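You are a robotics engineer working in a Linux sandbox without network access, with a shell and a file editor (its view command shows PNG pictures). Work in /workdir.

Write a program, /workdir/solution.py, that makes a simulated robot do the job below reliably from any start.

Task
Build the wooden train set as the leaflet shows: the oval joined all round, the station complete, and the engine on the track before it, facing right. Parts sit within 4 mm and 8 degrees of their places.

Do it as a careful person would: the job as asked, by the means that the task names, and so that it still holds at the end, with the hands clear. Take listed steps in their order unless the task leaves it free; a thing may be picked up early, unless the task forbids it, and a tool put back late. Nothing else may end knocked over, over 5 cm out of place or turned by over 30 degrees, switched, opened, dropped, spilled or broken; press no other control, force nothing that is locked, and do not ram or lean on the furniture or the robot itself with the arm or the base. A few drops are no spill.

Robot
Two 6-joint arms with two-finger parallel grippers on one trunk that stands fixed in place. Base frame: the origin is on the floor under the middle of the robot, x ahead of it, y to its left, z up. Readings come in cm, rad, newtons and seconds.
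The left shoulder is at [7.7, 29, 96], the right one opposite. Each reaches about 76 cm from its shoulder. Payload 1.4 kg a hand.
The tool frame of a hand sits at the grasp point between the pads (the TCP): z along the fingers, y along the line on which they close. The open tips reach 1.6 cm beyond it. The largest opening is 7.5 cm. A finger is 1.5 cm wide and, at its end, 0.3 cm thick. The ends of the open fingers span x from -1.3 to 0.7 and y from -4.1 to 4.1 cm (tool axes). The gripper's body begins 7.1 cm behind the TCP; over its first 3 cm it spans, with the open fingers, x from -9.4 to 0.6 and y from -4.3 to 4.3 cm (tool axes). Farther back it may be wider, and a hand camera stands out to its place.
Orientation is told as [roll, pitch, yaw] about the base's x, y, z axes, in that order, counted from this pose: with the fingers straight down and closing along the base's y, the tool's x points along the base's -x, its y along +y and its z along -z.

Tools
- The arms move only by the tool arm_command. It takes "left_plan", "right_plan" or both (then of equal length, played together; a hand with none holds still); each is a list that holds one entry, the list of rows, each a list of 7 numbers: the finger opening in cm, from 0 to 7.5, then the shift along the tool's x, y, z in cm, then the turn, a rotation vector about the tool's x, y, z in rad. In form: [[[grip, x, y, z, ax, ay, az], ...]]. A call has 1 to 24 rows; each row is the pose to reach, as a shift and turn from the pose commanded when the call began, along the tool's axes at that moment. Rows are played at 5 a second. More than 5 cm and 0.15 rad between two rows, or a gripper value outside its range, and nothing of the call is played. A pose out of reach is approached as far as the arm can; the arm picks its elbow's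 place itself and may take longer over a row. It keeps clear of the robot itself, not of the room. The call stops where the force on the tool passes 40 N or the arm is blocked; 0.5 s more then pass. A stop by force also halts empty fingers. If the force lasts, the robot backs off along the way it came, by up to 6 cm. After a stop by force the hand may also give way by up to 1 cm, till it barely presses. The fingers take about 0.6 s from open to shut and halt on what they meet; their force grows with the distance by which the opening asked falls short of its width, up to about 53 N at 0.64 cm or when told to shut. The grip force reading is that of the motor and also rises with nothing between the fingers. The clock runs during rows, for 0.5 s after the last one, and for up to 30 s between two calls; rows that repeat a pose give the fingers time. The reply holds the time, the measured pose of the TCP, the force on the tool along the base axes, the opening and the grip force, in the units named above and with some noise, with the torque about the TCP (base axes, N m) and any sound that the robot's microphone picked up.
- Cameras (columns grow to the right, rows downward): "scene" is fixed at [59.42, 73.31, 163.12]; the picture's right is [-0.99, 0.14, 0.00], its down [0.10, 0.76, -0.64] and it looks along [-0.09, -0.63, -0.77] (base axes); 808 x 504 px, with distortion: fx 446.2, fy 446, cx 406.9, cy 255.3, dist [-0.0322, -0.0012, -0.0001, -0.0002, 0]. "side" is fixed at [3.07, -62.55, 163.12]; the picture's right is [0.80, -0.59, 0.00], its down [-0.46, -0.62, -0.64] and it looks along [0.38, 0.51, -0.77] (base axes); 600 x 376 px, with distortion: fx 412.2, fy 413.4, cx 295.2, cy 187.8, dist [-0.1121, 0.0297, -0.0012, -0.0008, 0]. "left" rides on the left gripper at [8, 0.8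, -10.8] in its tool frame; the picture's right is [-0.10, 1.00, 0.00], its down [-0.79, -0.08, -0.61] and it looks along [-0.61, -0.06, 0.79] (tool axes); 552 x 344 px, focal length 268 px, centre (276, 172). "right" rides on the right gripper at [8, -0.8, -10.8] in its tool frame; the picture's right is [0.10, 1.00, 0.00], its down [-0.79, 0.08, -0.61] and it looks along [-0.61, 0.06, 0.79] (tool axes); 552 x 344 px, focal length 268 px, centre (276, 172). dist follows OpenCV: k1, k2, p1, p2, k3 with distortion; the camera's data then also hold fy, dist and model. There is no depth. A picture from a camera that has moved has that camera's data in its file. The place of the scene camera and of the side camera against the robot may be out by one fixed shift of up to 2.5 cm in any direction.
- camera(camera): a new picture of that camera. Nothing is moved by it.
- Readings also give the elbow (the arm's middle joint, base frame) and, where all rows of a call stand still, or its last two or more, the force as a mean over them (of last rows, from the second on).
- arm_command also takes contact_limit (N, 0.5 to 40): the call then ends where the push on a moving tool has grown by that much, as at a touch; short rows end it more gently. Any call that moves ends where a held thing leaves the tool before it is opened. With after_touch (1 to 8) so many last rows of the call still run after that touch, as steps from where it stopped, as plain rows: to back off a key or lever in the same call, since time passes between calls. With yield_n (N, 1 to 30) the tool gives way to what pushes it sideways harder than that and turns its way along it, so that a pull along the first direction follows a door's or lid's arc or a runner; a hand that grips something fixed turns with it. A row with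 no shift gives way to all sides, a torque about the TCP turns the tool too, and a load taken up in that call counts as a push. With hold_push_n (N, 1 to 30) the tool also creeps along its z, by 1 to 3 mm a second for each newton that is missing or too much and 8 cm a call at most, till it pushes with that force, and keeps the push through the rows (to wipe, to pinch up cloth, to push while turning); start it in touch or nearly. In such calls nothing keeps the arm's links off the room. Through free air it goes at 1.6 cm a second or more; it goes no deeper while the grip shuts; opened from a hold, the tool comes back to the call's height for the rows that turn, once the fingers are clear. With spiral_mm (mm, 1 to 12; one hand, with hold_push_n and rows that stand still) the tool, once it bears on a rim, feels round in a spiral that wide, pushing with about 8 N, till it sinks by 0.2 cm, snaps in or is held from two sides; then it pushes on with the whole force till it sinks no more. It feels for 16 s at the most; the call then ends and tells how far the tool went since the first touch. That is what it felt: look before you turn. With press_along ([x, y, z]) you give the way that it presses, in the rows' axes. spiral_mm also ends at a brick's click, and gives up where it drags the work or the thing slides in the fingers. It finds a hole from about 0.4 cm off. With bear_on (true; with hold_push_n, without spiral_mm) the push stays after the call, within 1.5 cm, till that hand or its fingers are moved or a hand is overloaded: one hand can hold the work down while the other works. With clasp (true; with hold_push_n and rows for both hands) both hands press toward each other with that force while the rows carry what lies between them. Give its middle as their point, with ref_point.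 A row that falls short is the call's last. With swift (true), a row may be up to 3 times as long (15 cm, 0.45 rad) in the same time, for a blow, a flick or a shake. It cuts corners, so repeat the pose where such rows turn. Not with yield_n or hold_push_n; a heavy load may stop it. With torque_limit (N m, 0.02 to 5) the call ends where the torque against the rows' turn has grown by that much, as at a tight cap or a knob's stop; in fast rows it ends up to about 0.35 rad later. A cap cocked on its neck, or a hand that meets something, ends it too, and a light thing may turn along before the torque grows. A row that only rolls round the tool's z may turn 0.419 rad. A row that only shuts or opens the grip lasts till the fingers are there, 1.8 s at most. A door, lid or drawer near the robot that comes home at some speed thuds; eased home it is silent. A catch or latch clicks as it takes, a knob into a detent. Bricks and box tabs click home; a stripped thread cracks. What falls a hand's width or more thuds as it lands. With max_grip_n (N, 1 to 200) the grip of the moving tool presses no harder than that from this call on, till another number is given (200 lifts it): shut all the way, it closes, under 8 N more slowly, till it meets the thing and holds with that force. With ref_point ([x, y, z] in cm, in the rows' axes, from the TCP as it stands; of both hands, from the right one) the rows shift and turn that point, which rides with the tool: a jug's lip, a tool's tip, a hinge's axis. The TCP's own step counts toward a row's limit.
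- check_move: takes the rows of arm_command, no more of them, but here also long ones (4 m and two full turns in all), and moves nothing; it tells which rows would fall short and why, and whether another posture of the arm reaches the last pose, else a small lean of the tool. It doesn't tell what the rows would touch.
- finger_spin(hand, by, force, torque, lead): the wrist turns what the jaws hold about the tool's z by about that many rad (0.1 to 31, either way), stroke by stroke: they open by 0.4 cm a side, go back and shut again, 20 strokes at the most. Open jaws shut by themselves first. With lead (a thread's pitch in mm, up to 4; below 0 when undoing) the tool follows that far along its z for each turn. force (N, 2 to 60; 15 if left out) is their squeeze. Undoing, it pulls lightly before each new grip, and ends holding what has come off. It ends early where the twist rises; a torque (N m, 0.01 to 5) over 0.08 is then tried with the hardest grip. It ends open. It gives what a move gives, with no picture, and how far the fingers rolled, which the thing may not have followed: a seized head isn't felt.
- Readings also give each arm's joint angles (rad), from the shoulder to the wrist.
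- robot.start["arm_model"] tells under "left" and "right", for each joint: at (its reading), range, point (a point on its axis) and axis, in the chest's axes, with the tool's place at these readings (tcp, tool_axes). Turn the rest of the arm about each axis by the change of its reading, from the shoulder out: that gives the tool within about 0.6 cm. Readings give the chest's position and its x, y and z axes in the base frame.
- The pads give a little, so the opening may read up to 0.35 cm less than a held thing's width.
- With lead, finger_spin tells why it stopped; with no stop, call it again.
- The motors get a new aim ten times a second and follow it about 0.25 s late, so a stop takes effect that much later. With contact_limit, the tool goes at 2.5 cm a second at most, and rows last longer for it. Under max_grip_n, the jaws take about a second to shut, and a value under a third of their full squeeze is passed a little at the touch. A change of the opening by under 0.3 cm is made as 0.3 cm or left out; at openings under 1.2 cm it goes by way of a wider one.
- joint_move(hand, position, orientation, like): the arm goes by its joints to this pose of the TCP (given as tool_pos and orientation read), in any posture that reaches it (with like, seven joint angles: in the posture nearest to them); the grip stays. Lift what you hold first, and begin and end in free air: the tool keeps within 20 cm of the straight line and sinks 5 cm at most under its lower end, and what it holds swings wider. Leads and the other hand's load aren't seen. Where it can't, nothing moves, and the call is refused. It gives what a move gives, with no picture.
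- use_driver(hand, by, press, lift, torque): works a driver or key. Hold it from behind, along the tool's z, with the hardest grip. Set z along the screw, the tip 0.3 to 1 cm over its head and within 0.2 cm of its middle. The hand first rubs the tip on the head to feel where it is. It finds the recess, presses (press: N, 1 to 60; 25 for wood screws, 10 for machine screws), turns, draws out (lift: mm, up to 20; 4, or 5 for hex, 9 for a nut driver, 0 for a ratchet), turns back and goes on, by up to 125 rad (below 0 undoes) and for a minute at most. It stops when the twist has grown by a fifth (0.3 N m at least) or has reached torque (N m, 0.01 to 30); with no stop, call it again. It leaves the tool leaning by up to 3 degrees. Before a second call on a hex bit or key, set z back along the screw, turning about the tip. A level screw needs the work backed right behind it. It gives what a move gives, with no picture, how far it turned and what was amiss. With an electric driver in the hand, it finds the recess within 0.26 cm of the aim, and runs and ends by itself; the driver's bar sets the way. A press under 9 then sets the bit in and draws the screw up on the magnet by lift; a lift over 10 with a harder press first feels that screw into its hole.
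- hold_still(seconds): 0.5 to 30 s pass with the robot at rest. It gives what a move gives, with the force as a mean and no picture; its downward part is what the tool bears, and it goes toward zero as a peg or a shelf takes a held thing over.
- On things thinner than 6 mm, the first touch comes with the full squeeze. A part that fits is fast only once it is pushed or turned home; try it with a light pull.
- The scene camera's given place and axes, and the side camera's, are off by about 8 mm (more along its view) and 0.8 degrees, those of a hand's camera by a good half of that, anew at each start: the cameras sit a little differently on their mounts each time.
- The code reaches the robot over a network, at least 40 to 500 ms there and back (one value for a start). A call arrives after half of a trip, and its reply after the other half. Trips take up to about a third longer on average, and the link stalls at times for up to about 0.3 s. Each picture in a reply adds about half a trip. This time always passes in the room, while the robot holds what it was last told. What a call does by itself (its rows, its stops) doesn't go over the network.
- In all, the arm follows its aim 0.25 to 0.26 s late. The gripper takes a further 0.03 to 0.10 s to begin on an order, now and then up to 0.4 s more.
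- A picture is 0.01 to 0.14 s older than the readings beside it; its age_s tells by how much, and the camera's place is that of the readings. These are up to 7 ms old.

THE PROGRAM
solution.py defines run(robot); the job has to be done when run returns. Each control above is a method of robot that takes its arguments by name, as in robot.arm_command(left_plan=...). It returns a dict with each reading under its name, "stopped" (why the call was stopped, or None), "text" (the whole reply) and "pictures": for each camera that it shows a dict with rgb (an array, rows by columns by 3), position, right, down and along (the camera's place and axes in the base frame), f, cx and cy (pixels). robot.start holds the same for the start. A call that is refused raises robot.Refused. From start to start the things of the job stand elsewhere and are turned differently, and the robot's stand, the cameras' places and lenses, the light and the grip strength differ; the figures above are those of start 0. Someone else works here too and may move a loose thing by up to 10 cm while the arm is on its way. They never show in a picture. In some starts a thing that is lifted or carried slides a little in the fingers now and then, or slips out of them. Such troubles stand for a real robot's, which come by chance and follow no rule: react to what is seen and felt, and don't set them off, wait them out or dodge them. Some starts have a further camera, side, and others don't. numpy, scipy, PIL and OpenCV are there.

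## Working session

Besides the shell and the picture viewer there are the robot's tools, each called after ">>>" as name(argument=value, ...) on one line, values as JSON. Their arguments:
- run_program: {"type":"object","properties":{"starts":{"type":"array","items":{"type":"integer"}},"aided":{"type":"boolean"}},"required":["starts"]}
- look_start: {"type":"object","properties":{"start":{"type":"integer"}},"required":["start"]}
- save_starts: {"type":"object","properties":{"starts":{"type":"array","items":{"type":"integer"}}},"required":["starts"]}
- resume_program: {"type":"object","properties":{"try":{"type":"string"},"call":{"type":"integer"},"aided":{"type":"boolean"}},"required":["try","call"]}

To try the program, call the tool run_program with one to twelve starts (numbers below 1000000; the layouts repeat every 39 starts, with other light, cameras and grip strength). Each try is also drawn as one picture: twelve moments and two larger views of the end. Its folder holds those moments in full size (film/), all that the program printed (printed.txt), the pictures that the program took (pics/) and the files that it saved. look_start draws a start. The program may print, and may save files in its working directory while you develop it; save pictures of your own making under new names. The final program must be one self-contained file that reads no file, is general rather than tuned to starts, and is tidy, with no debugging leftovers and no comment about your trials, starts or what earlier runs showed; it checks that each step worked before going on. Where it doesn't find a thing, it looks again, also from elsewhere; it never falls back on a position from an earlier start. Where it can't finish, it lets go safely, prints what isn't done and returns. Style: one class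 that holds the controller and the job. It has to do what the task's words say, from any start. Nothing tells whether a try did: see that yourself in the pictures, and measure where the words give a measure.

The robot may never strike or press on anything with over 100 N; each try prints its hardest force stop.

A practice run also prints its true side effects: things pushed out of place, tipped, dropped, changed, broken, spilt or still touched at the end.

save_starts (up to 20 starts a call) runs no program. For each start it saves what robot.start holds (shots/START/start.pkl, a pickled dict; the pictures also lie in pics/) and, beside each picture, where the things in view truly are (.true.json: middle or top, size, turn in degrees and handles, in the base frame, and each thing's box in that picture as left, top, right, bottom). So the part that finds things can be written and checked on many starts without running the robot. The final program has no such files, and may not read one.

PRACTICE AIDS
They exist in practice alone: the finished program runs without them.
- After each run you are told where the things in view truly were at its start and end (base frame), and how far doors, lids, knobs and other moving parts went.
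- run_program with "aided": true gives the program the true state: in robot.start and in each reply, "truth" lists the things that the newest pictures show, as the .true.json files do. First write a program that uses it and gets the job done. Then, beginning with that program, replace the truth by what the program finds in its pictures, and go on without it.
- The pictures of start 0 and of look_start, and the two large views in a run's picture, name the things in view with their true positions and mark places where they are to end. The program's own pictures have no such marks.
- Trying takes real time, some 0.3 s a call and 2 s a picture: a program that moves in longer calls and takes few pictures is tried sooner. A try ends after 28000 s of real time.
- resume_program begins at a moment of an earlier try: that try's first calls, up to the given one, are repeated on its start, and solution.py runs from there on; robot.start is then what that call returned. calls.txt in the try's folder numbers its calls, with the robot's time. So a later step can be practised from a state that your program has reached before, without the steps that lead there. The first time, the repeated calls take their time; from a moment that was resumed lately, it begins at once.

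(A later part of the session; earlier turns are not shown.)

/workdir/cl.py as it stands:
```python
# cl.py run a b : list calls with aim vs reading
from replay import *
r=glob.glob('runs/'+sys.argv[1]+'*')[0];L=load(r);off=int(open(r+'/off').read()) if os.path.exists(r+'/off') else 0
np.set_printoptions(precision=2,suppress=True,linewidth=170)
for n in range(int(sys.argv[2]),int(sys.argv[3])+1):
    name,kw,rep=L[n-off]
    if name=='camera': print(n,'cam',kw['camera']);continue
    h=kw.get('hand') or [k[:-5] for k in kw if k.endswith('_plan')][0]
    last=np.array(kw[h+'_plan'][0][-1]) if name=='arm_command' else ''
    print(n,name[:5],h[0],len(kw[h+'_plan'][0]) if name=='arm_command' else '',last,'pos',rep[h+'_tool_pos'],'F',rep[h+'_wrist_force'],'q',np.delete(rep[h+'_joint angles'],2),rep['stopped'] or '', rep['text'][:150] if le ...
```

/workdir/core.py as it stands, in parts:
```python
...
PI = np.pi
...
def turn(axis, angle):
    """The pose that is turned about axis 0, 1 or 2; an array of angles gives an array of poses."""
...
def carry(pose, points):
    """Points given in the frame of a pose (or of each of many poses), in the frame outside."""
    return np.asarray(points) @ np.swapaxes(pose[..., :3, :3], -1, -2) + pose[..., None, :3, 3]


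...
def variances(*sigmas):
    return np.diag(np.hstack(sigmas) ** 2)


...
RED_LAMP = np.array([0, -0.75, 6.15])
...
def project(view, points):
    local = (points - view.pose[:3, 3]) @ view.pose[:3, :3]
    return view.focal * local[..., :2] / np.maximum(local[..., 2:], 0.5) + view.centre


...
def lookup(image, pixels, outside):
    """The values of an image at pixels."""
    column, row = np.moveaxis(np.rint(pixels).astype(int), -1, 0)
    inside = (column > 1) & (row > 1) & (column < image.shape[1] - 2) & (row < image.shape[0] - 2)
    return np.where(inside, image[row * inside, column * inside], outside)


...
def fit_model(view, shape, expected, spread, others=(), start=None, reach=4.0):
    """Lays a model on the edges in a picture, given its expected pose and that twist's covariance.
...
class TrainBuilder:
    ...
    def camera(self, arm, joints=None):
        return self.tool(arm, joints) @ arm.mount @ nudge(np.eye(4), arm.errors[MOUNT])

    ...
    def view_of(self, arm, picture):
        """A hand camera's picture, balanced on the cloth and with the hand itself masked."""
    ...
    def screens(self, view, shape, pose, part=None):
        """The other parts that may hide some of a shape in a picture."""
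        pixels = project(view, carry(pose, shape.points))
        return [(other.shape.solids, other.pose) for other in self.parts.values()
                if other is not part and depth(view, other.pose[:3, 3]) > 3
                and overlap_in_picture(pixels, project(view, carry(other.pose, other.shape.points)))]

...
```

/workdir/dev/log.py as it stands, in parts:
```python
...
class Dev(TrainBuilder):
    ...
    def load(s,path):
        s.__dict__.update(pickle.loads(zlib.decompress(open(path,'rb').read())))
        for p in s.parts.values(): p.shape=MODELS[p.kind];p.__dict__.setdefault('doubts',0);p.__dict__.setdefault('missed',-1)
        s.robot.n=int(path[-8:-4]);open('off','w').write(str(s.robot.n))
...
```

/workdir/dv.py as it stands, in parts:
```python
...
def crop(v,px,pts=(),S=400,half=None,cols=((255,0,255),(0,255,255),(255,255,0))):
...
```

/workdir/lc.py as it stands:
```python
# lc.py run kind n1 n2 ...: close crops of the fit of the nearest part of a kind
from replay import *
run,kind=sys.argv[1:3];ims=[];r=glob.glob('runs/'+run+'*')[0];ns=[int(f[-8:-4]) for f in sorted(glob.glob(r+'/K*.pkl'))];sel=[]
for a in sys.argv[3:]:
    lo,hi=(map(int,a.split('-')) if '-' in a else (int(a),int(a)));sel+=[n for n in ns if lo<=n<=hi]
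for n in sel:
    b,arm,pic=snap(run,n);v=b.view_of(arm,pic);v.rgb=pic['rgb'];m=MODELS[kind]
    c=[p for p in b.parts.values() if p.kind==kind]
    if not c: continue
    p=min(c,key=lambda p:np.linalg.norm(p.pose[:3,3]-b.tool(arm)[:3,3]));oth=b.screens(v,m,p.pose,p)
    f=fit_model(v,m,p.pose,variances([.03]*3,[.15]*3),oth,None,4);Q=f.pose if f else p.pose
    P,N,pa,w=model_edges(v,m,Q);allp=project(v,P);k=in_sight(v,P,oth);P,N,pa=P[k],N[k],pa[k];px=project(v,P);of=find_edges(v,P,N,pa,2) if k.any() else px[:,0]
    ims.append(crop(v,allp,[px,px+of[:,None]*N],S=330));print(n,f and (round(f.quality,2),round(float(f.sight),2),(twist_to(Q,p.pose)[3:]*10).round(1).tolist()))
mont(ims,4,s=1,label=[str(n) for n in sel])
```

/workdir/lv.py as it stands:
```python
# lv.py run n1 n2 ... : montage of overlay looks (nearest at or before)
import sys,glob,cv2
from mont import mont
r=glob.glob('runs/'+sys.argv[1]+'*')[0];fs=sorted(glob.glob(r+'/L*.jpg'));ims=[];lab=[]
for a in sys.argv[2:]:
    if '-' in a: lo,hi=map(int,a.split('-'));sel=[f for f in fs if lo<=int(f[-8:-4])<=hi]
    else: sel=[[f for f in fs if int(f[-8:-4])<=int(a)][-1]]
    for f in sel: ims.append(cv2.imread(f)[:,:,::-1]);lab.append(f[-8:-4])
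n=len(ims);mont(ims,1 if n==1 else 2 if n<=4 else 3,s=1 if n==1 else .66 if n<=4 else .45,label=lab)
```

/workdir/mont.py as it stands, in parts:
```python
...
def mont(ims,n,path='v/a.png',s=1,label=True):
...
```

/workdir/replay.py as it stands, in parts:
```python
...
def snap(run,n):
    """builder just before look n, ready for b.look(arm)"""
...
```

View /workdir/v/a.png

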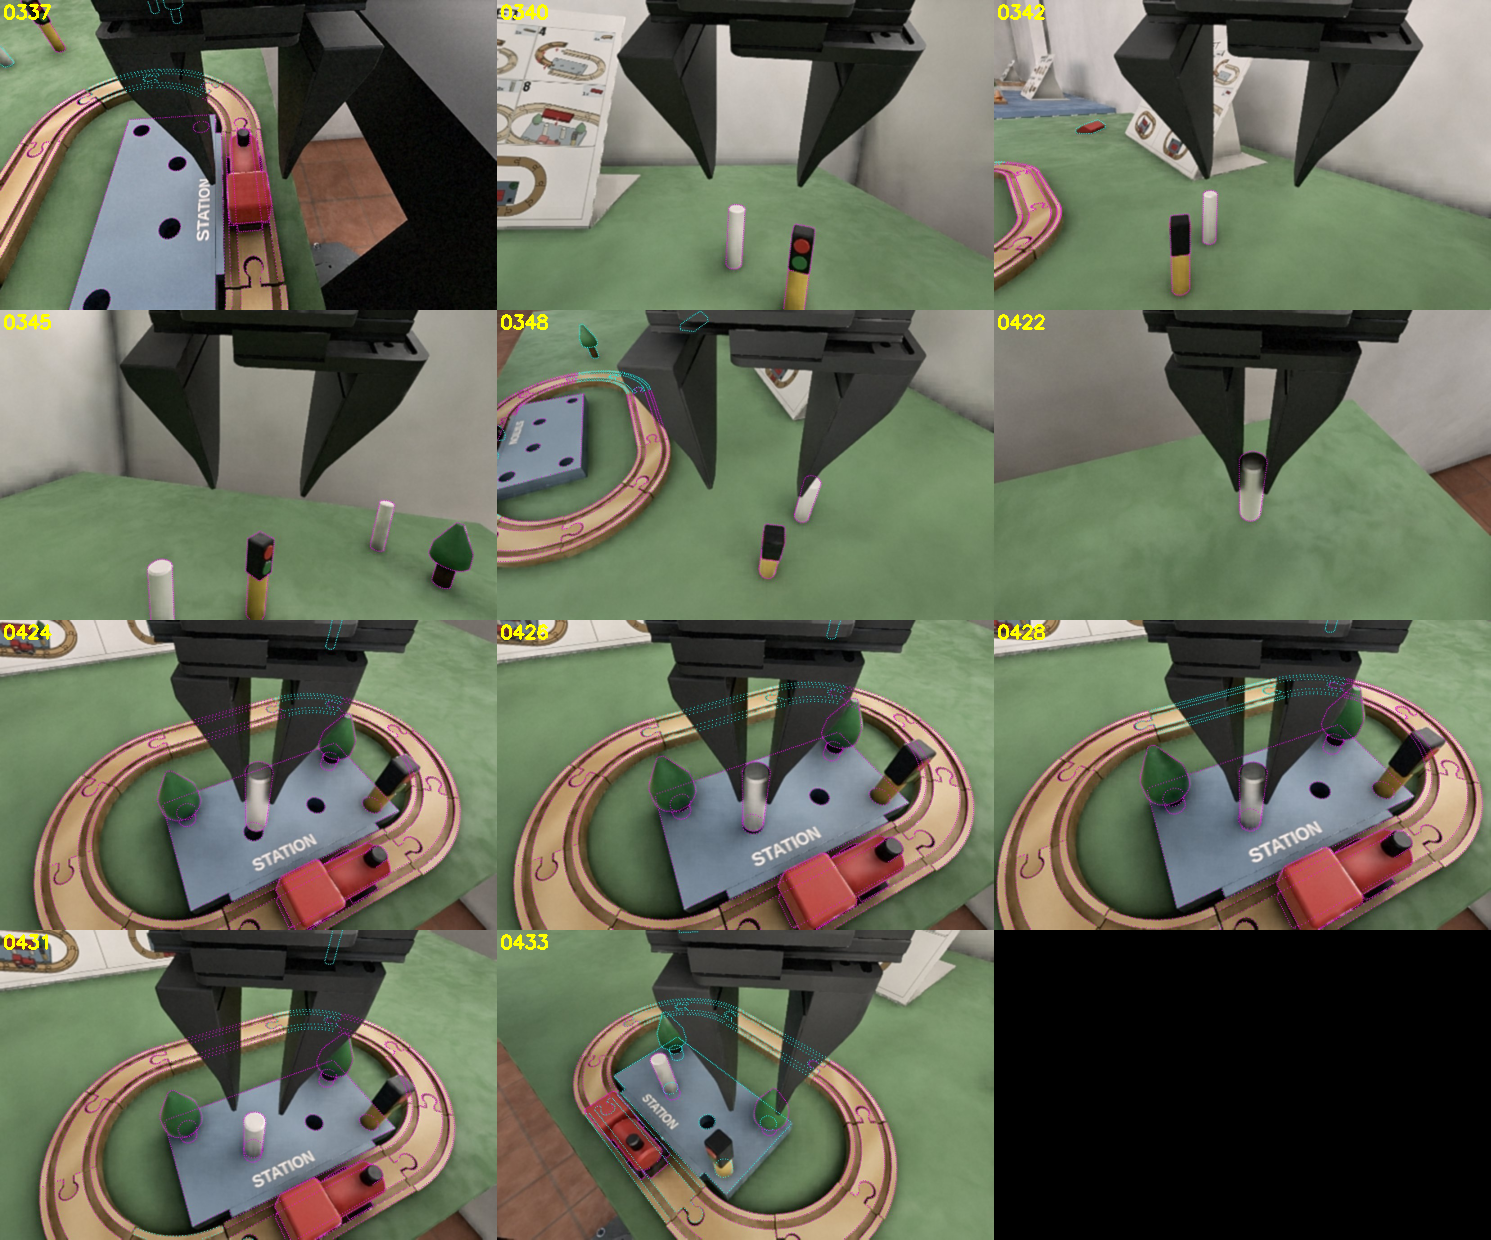

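```bash
cd /workdir && cat > t23.py <<'E'
from replay import *
np.set_printoptions(precision=2,suppress=True,linewidth=170)
ims=[];lab=[]
for run,last in (('022_start2',360),('022_start1',395),('022_start0',234),('022_start9',270),('022_start3',160),('022_start4',200)):
    r='runs/'+run;ns=[int(f[-8:-4]) for f in sorted(glob.glob(r+'/K*.pkl'))];k=0
    for n in ns[::-1]:
        if n>last or k>=7: continue
        b,arm,pic=snap(run,n);c=[p for p in b.parts.values() if p.kind=='signal']
        if not c: continue
        p=c[0];cam=b.camera(arm);V=Record(pose=cam,focal=pic['f'],centre=np.array([275.5,171.5]));px=project(V,p.pose[:3,3]+[0,0,5])
        d=np.linalg.norm(cam[:3,3]-p.pose[:3,3])
        if d>45 or abs(px-V.centre).max()>240 or abs(px[1]-171)>150: continue
        v=b.view_of(arm,pic);f=fit_model(v,p.shape,p.pose,variances([.01,.01,.05],[.3]*3),b.screens(v,p.shape,p.pose,p),None,5)
        if not f or f.quality<.6 or f.sight<.8: continue
        faces=f.pose@turn(2,np.arange(4)*PI/2);L=carry(faces,[RED_LAMP,RED_LAMP-[0,0,1.3]]);to=cam[:3,3]-L[:,0];fa=-(faces[:,:3,1]*to).sum(1)/np.linalg.norm(to,axis=1)
        P=project(v,L[fa>.2]);col=lookup(v.colour[...,0],P,0),lookup(v.colour[...,1],P,0),lookup(v.colour[...,2],P,0)
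        k+=1;v.rgb=np.clip(v.colour*1.6,0,255).astype('u1');ims.append(crop(v,project(v,carry(f.pose,p.shape.solids[1].points)),[P[:,0],P[:,1]],S=170));lab.append('%s %d'%(run[-1],n))
        print(lab[-1],int(d),fa[fa>.2],np.stack(col,-1).astype(int).tolist())
mont(ims,8,s=1,label=lab)
E
python3 t23.py
```

```text
2 353 22 [0.25] [[[18, 25, 14], [20, 24, 6]]]
2 351 23 [0.22] [[[23, 30, 19], [19, 25, 12]]]
2 348 24 [0.43] [[[8, 13, 7], [11, 16, 11]]]
2 345 22 [0.62 0.48] [[[5, 7, 4], [5, 7, 4]], [[118, 30, 21], [29, 69, 28]]]
2 342 24 [0.82] [[[6, 8, 6], [6, 7, 6]]]
2 340 22 [0.85] [[[104, 22, 15], [26, 64, 27]]]
2 174 29 [0.75 0.29] [[[98, 20, 12], [24, 59, 25]], [[13, 20, 11], [11, 19, 9]]]
1 386 16 [0.99] [[[90, 17, 12], [17, 55, 20]]]
0 195 27 [0.67 0.71] [[[119, 29, 22], [25, 62, 26]], [[6, 7, 7], [5, 6, 5]]]
0 193 29 [0.66 0.69] [[[126, 27, 21], [27, 69, 29]], [[4, 4, 3], [5, 7, 4]]]
0 161 27 [0.31 0.43] [[[132, 50, 38], [47, 89, 45]], [[5, 8, 4], [7, 10, 6]]]
0 159 28 [0.75 0.55] [[[120, 26, 20], [24, 60, 24]], [[7, 8, 5], [7, 9, 6]]]
0 154 27 [0.76 0.57] [[[125, 29, 24], [27, 64, 28]], [[7, 8, 5], [4, 6, 4]]]
0 95 32 [0.95] [[[4, 5, 4], [4, 5, 4]]]
0 24 30 [0.64 0.37] [[[126, 27, 19], [35, 76, 36]], [[16, 18, 10], [12, 16, 7]]]
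9 263 24 [0.73 0.65] [[[119, 28, 23], [20, 55, 21]], [[14, 13, 11], [14, 14, 12]]]
9 254 26 [0.72 0.62] [[[97, 21, 12], [19, 53, 20]], [[4, 8, 4], [11, 12, 8]]]
9 107 34 [0.57 0.66] [[[115, 28, 21], [17, 48, 17]], [[4, 6, 4], [3, 3, 2]]]
9 88 26 [0.68 0.59] [[[106, 20, 11], [18, 54, 20]], [[10, 13, 9], [4, 7, 5]]]
9 83 26 [0.69 0.61] [[[106, 21, 13], [22, 57, 21]], [[9, 11, 7], [6, 9, 5]]]
9 81 29 [0.62 0.53] [[[110, 23, 14], [16, 53, 18]], [[6, 8, 4], [6, 7, 5]]]
9 57 41 [0.74 0.57] [[[114, 23, 15], [27, 63, 25]], [[7, 9, 8], [5, 9, 5]]]
3 113 34 [0.72 0.6 ] [[[130, 28, 20], [33, 74, 33]], [[4, 5, 4], [3, 5, 2]]]
3 104 37 [0.67 0.57] [[[124, 29, 21], [27, 68, 27]], [[3, 5, 3], [3, 5, 2]]]
3 26 37 [0.74] [[[122, 27, 19], [30, 67, 29]]]
4 139 22 [0.47 0.68] [[[93, 28, 20], [29, 60, 30]], [[8, 10, 8], [5, 9, 5]]]
4 134 21 [0.48 0.7 ] [[[86, 25, 18], [26, 54, 26]], [[9, 12, 10], [5, 9, 6]]]
4 132 26 [0.39 0.56] [[[103, 32, 24], [27, 62, 28]], [[7, 10, 7], [7, 10, 7]]]
4 89 30 [0.74] [[[123, 29, 21], [28, 69, 30]]]
4 84 28 [0.78] [[[120, 28, 21], [28, 68, 30]]]
4 24 39 [0.77 0.38] [[[139, 35, 29], [38, 77, 40]], [[8, 13, 8], [6, 12, 6]]]
4 22 38 [0.83] [[[107, 27, 21], [23, 58, 25]]]
```

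View /workdir/v/a.png

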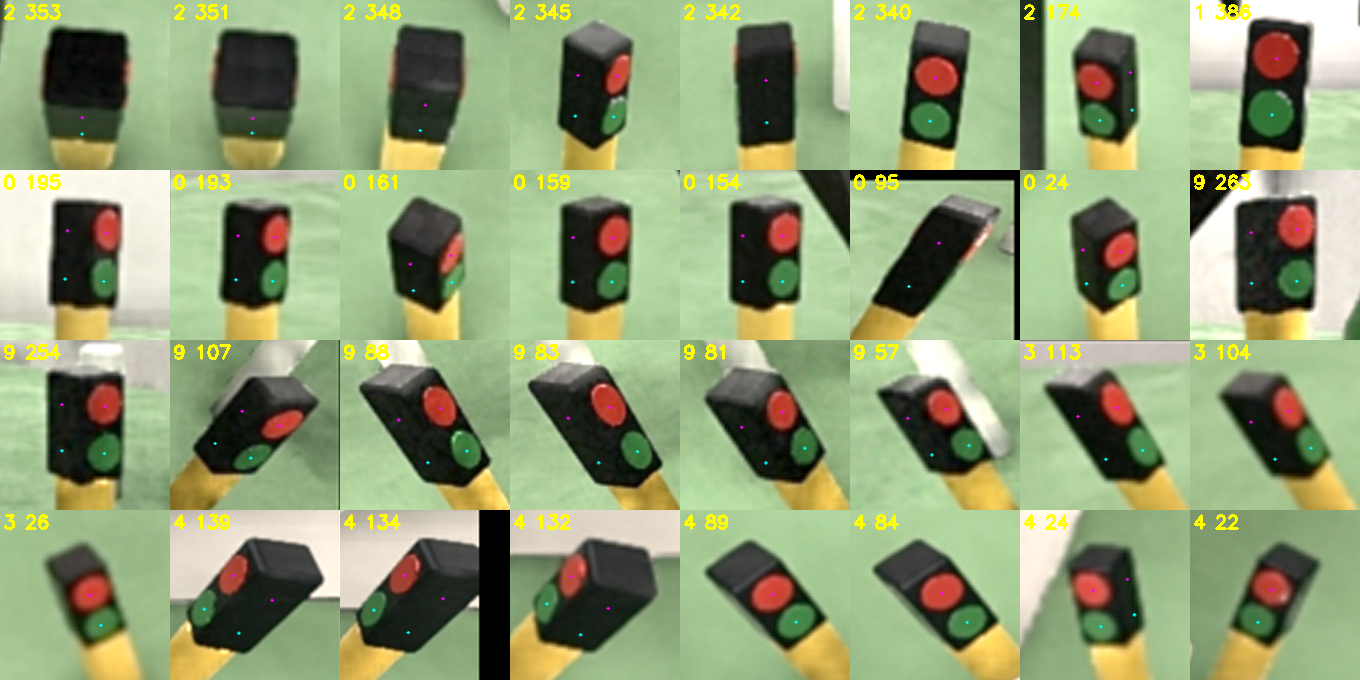

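```bash
cd /workdir && python3 - <<'E'
import json,glob
out=[]
for s in range(39):
    for f in glob.glob(f'shots/{s}/**/*.true.json',recursive=True):
        d=json.load(open(f));d=d if isinstance(d,list) else d.get('things',d)
        t=[x for x in d if 'signal' in x['name']]
        if t: out.append(t[0]);break
print(out[0]);print([[v for k,v in t.items() if 'turn' in k][0] for t in out])
E
python3 lv.py 022_start2 88 91 378 380 383; cp v/a.png v/b.png;  sed -n '/^\[77/,/^\[91/p;/^\[369/,/^\[383/p' runs/022_start2/log.txt | cut -c1-120; python3 cl.py 022_start9 30 40 | cut -c1-150; python3 lv.py 022_start9 30-43
```

```text
{'name': 'toy signal', 'centre': [50.8, -31.1, 77.5], 'size': [1.5, 1.5, 7.0], 'yaw': -53.0, 'tilt': 0, 'foot_top_z': [74.0, 81.0]}
[77 t=133] step 1 curve [ 28.39 -46.29] 1.05 True
  [85] grip curve r d=[ 0.2  0.5 -0.2] rot=[-0.   0.2  0.1] q=0.99 w=5.38
Trying again: the curve is not where it was expected
[91 t=156] step 1 curve [ 28.3  -46.21] 0.61 True
[369 t=604] step 12 tree [37.36 23.7 ] 0.3 True
  [377] grip tree l d=[ 1.3 -0.4 -1.2] rot=[-0.2 -0.4 -0.1] q=0.66 w=4.52
Trying again: the tree is not where it was expected
[383 t=625] step 12 tree [37.25 23.64] 0.17 True
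30 cam left
31 arm_c l 3 [ 5.9  -0.25  0.17  5.82  0.   -0.   -0.01] pos [36.44, 13.41, 77.98] F [-0.4, -0.7, 0.8] q [0.44 0.66 1.78 0.7  1.56 0.44]  
32 cam left
33 arm_c l 1 [ 5.9  -0.    0.12  0.47 -0.   -0.   -0.  ] pos [36.4, 13.52, 77.54] F [0.5, -0.3, 0.4] q [0.44 0.67 1.79 0.68 1.56 0.44]  
34 arm_c l 1 [ 5.9   0.05 -0.15  0.82  0.   -0.    0.  ] pos [36.42, 13.48, 77.35] F [-1.8, 0.4, 4.5] q [0.44 0.67 1.79 0.68 1.56 0.44]  
35 arm_c l 1 [ 5.9  -0.02 -0.01 -0.01  0.   -0.    0.  ] pos [36.41, 13.46, 77.38] F [-1.4, 1.1, 4.2] q [0.44 0.67 1.79 0.68 1.56 0.44]  
36 arm_c l 1 [ 5.9  -0.02  0.04 -0.    0.    0.   -0.  ] pos [36.42, 13.5, 77.37] F [-0.9, -0.2, 3.8] q [0.44 0.67 1.79 0.68 1.56 0.44]  
37 arm_c l 2 [ 0. -0.  0.  0.  0. -0. -0.] pos [36.58, 13.45, 77.37] F [0.1, 0.2, 3.9] q [0.44 0.67 1.78 0.68 1.56 0.44]  
38 arm_c l 4 [ 0.   -0.27 -0.27 -9.28  0.01 -0.01  0.  ] pos [36.67, 13.57, 85.59] F [2.6, -1.9, -1.2] q [0.43 0.52 1.67 0.95 1.56 0.44]  
39 joint l   pos [36.68, 13.53, 85.53] F [-0.1, -1.1, 0.1] q [0.43 0.52 1.67 0.95 1.56 0.44]  
40 cam leftTraceback (most recent call last):
  File "<stdin>", line 8, in <module>
IndexError: list index out of range
```

View /workdir/v/b.png

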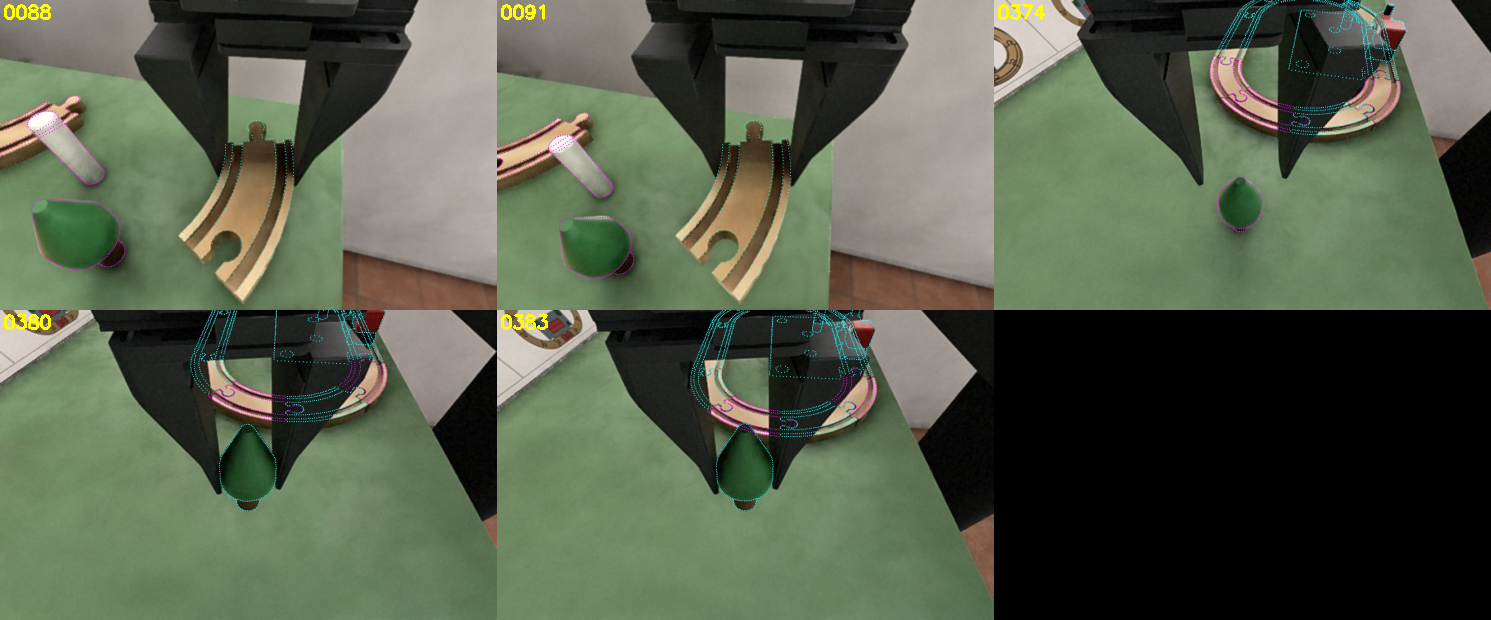

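View /workdir/v/a.png

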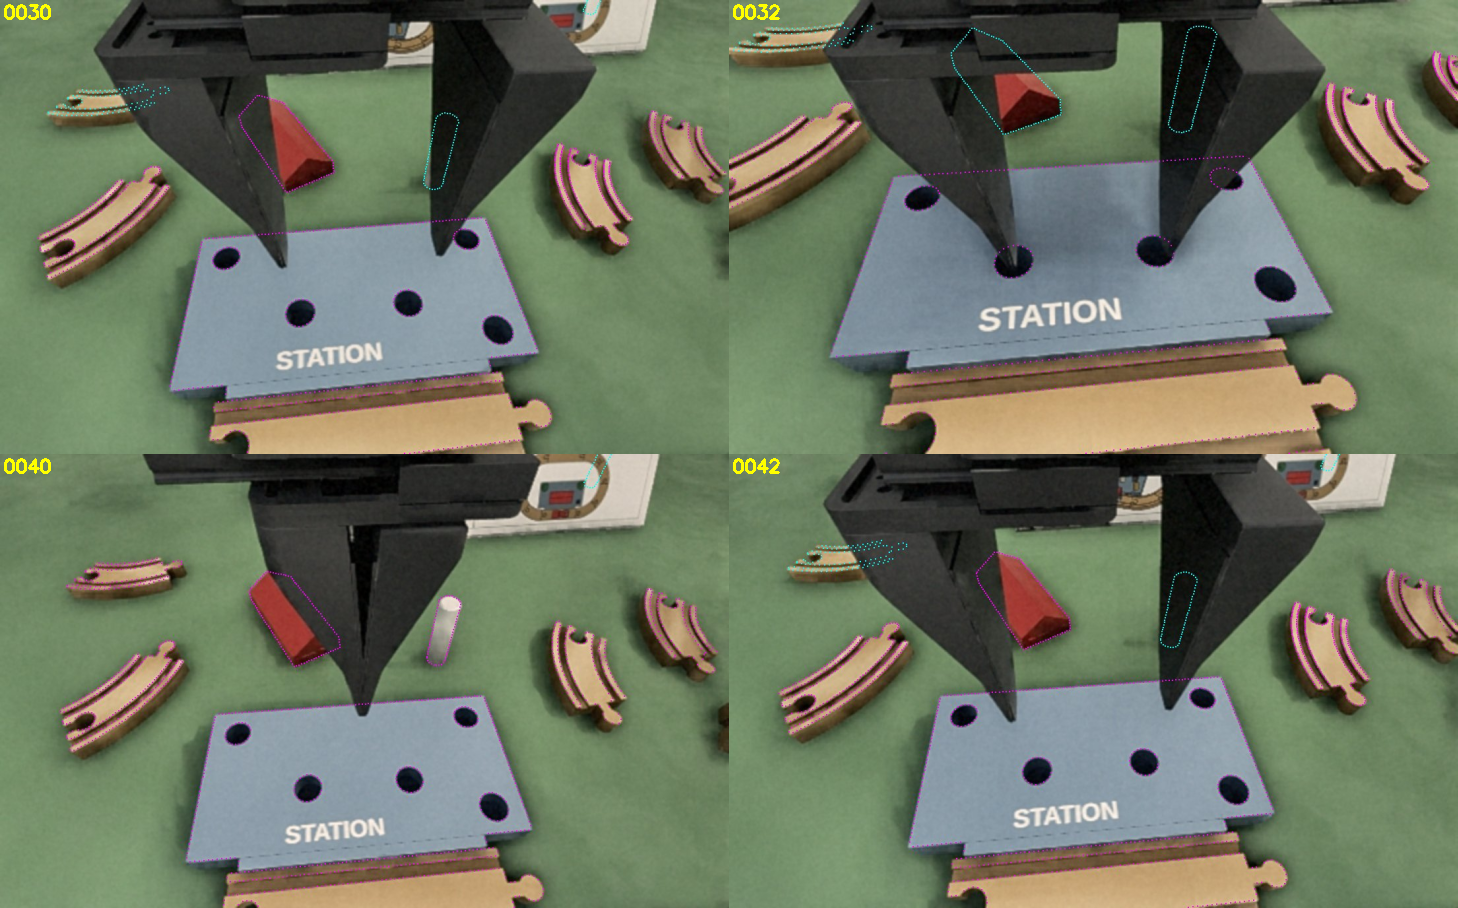

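```bash
cd /workdir && python3 - <<'E'
import json,glob
out=[]
for s in range(39):
    for f in glob.glob(f'shots/{s}/**/*.true.json',recursive=True):
        d=json.load(open(f));d=d if isinstance(d,list) else d.get('things',d)
        t=[x for x in d if 'signal' in x['name']]
        if t: out.append(t[0]);break
print([int(t['yaw']) for t in out])
E
python3 lc.py 022_start2 tree 374-408; cp v/a.png v/b.png; python3 lc.py 022_start2 signal 358-369 424-431; cat t18.py obs.py | head -50
```

```text
[-53, -124, -121, -99, -105, -85, -57, -109, -126, -95, -89, -95, -114, -82, -95, -75, -67, -89, -64, -117, -90, -70, -106, -69, -66, -89, -95, -70, -81, -84, -85, -91, -117, -70, -109, -121, -71, -57, -110]
374 (np.float64(0.67), 1.0, [0.5, 0.1, -1.8])
380 (np.float64(0.97), 0.67, [0.1, 0.3, 1.1])
383 (np.float64(0.88), 0.67, [0.1, 0.4, 1.1])
385 (np.float64(0.88), 0.67, [-0.3, -0.1, 0.6])
387 (np.float64(0.89), 0.66, [-0.6, -0.2, 1.2])
389 (np.float64(0.89), 0.52, [0.1, 0.3, 1.3])
392 (np.float64(0.73), 0.92, [0.8, 0.6, -0.5])
395 (np.float64(0.83), 1.0, [0.8, 1.2, -0.6])
397 (np.float64(0.67), 1.0, [0.9, 0.9, -0.6])
402 (np.float64(1.0), 0.66, [-0.2, -0.1, 0.6])
404 (np.float64(0.92), 0.66, [-0.1, 0.1, 0.3])
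406 (np.float64(0.91), 0.66, [-0.2, 0.2, 0.5])
408 (np.float64(0.93), 0.52, [0.0, -0.2, 1.0])
359 (np.float64(0.98), 0.51, [0.5, 0.7, -0.8])
362 (np.float64(0.88), 0.54, [-0.0, -0.1, -1.0])
364 (np.float64(0.9), 0.53, [0.1, 0.1, -0.9])
366 (np.float64(0.78), 0.34, [-0.0, 0.6, -0.2])
369 (np.float64(0.98), 0.77, [-0.0, 0.7, -0.6])
424 (np.float64(0.49), 0.81, [1.5, -0.3, -0.5])
# collect views of outline parts from recorded runs -> obs.pkl
from replay import *
O=[]
for run,step in (('017',3),('019',1),('020',1),('016',2)):
    r=glob.glob('runs/'+run+'*')[0]
    for f in sorted(glob.glob(r+'/K*.pkl'))[:200][::step]:
        n=int(f[-8:-4])
        try: b,arm,pic=snap(run,n)
        except Exception as e: continue
        for p in b.parts.values(): p.__dict__.setdefault('doubts',0)
        v=b.look(arm)
        for p in b.parts.values():
            if p.shape.edges is None and 4<depth(v,p.pose[:3,3])<50:
                oth=b.screens(v,p.shape,p.pose,p)
                if abs((project(v,p.pose[:3,3])-v.centre)/v.centre).max()<1.2 and in_sight(v,model_edges(v,p.shape,p.pose)[0],oth).mean()>.45:
                    O.append((run,n,p.kind,p.pose.copy(),[(k.kind,k.pose.copy()) for k in b.parts.values() if k is not p and any(k.pose is o[1] for o in oth)],v.pose.copy(),pic['rgb'],arm.cloth,np.packbits(v.hidden),v.focal,v.centre,b.holder(p) is not None))
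pickle.dump(O,open('obs.pkl','wb'));print(len(O))
from dv import *
def observations(kinds=None,file='obs.pkl'):
    for run,n,kind,P,oth,C,rgb,cloth,hid,f,c,held in pickle.load(open(file,'rb')):
        if kinds and kind not in kinds: continue
        col=cv2.GaussianBlur(rgb.astype('f4'),(0,0),.6)*(CLOTH_COLOUR/cloth).astype('f4')
        v=Record(pose=C,focal=f,centre=c,colour=col,rgb=rgb,labels=paint_labels(col),hidden=np.unpackbits(hid).reshape(344,552)>0)
        yield Record(run=run,n=n,kind=kind,pose=P,others=[(MODELS[k].solids,Q) for k,Q in oth],view=v,held=held,d=depth(v,P[:3,3]))
if __name__=='__main__':
    R={}
    for o in observations():
        f=fit_model(o.view,MODELS[o.kind],o.pose,variances([.01,.01,.03],[.15]*3),o.others,None,4)
        R.setdefault((o.kind,o.d<25),[]).append((f.quality if f else 0,np.linalg.norm(twist_to(f.pose,o.pose)[3:]) if f else 0))
    for k in sorted(R): a=np.array(R[k]);print(k,len(a),np.percentile(a[:,0],(5,15,50,85)).round(2),'shift mm',(10*np.percentile(a[:,1],(50,90))).round(1))
```

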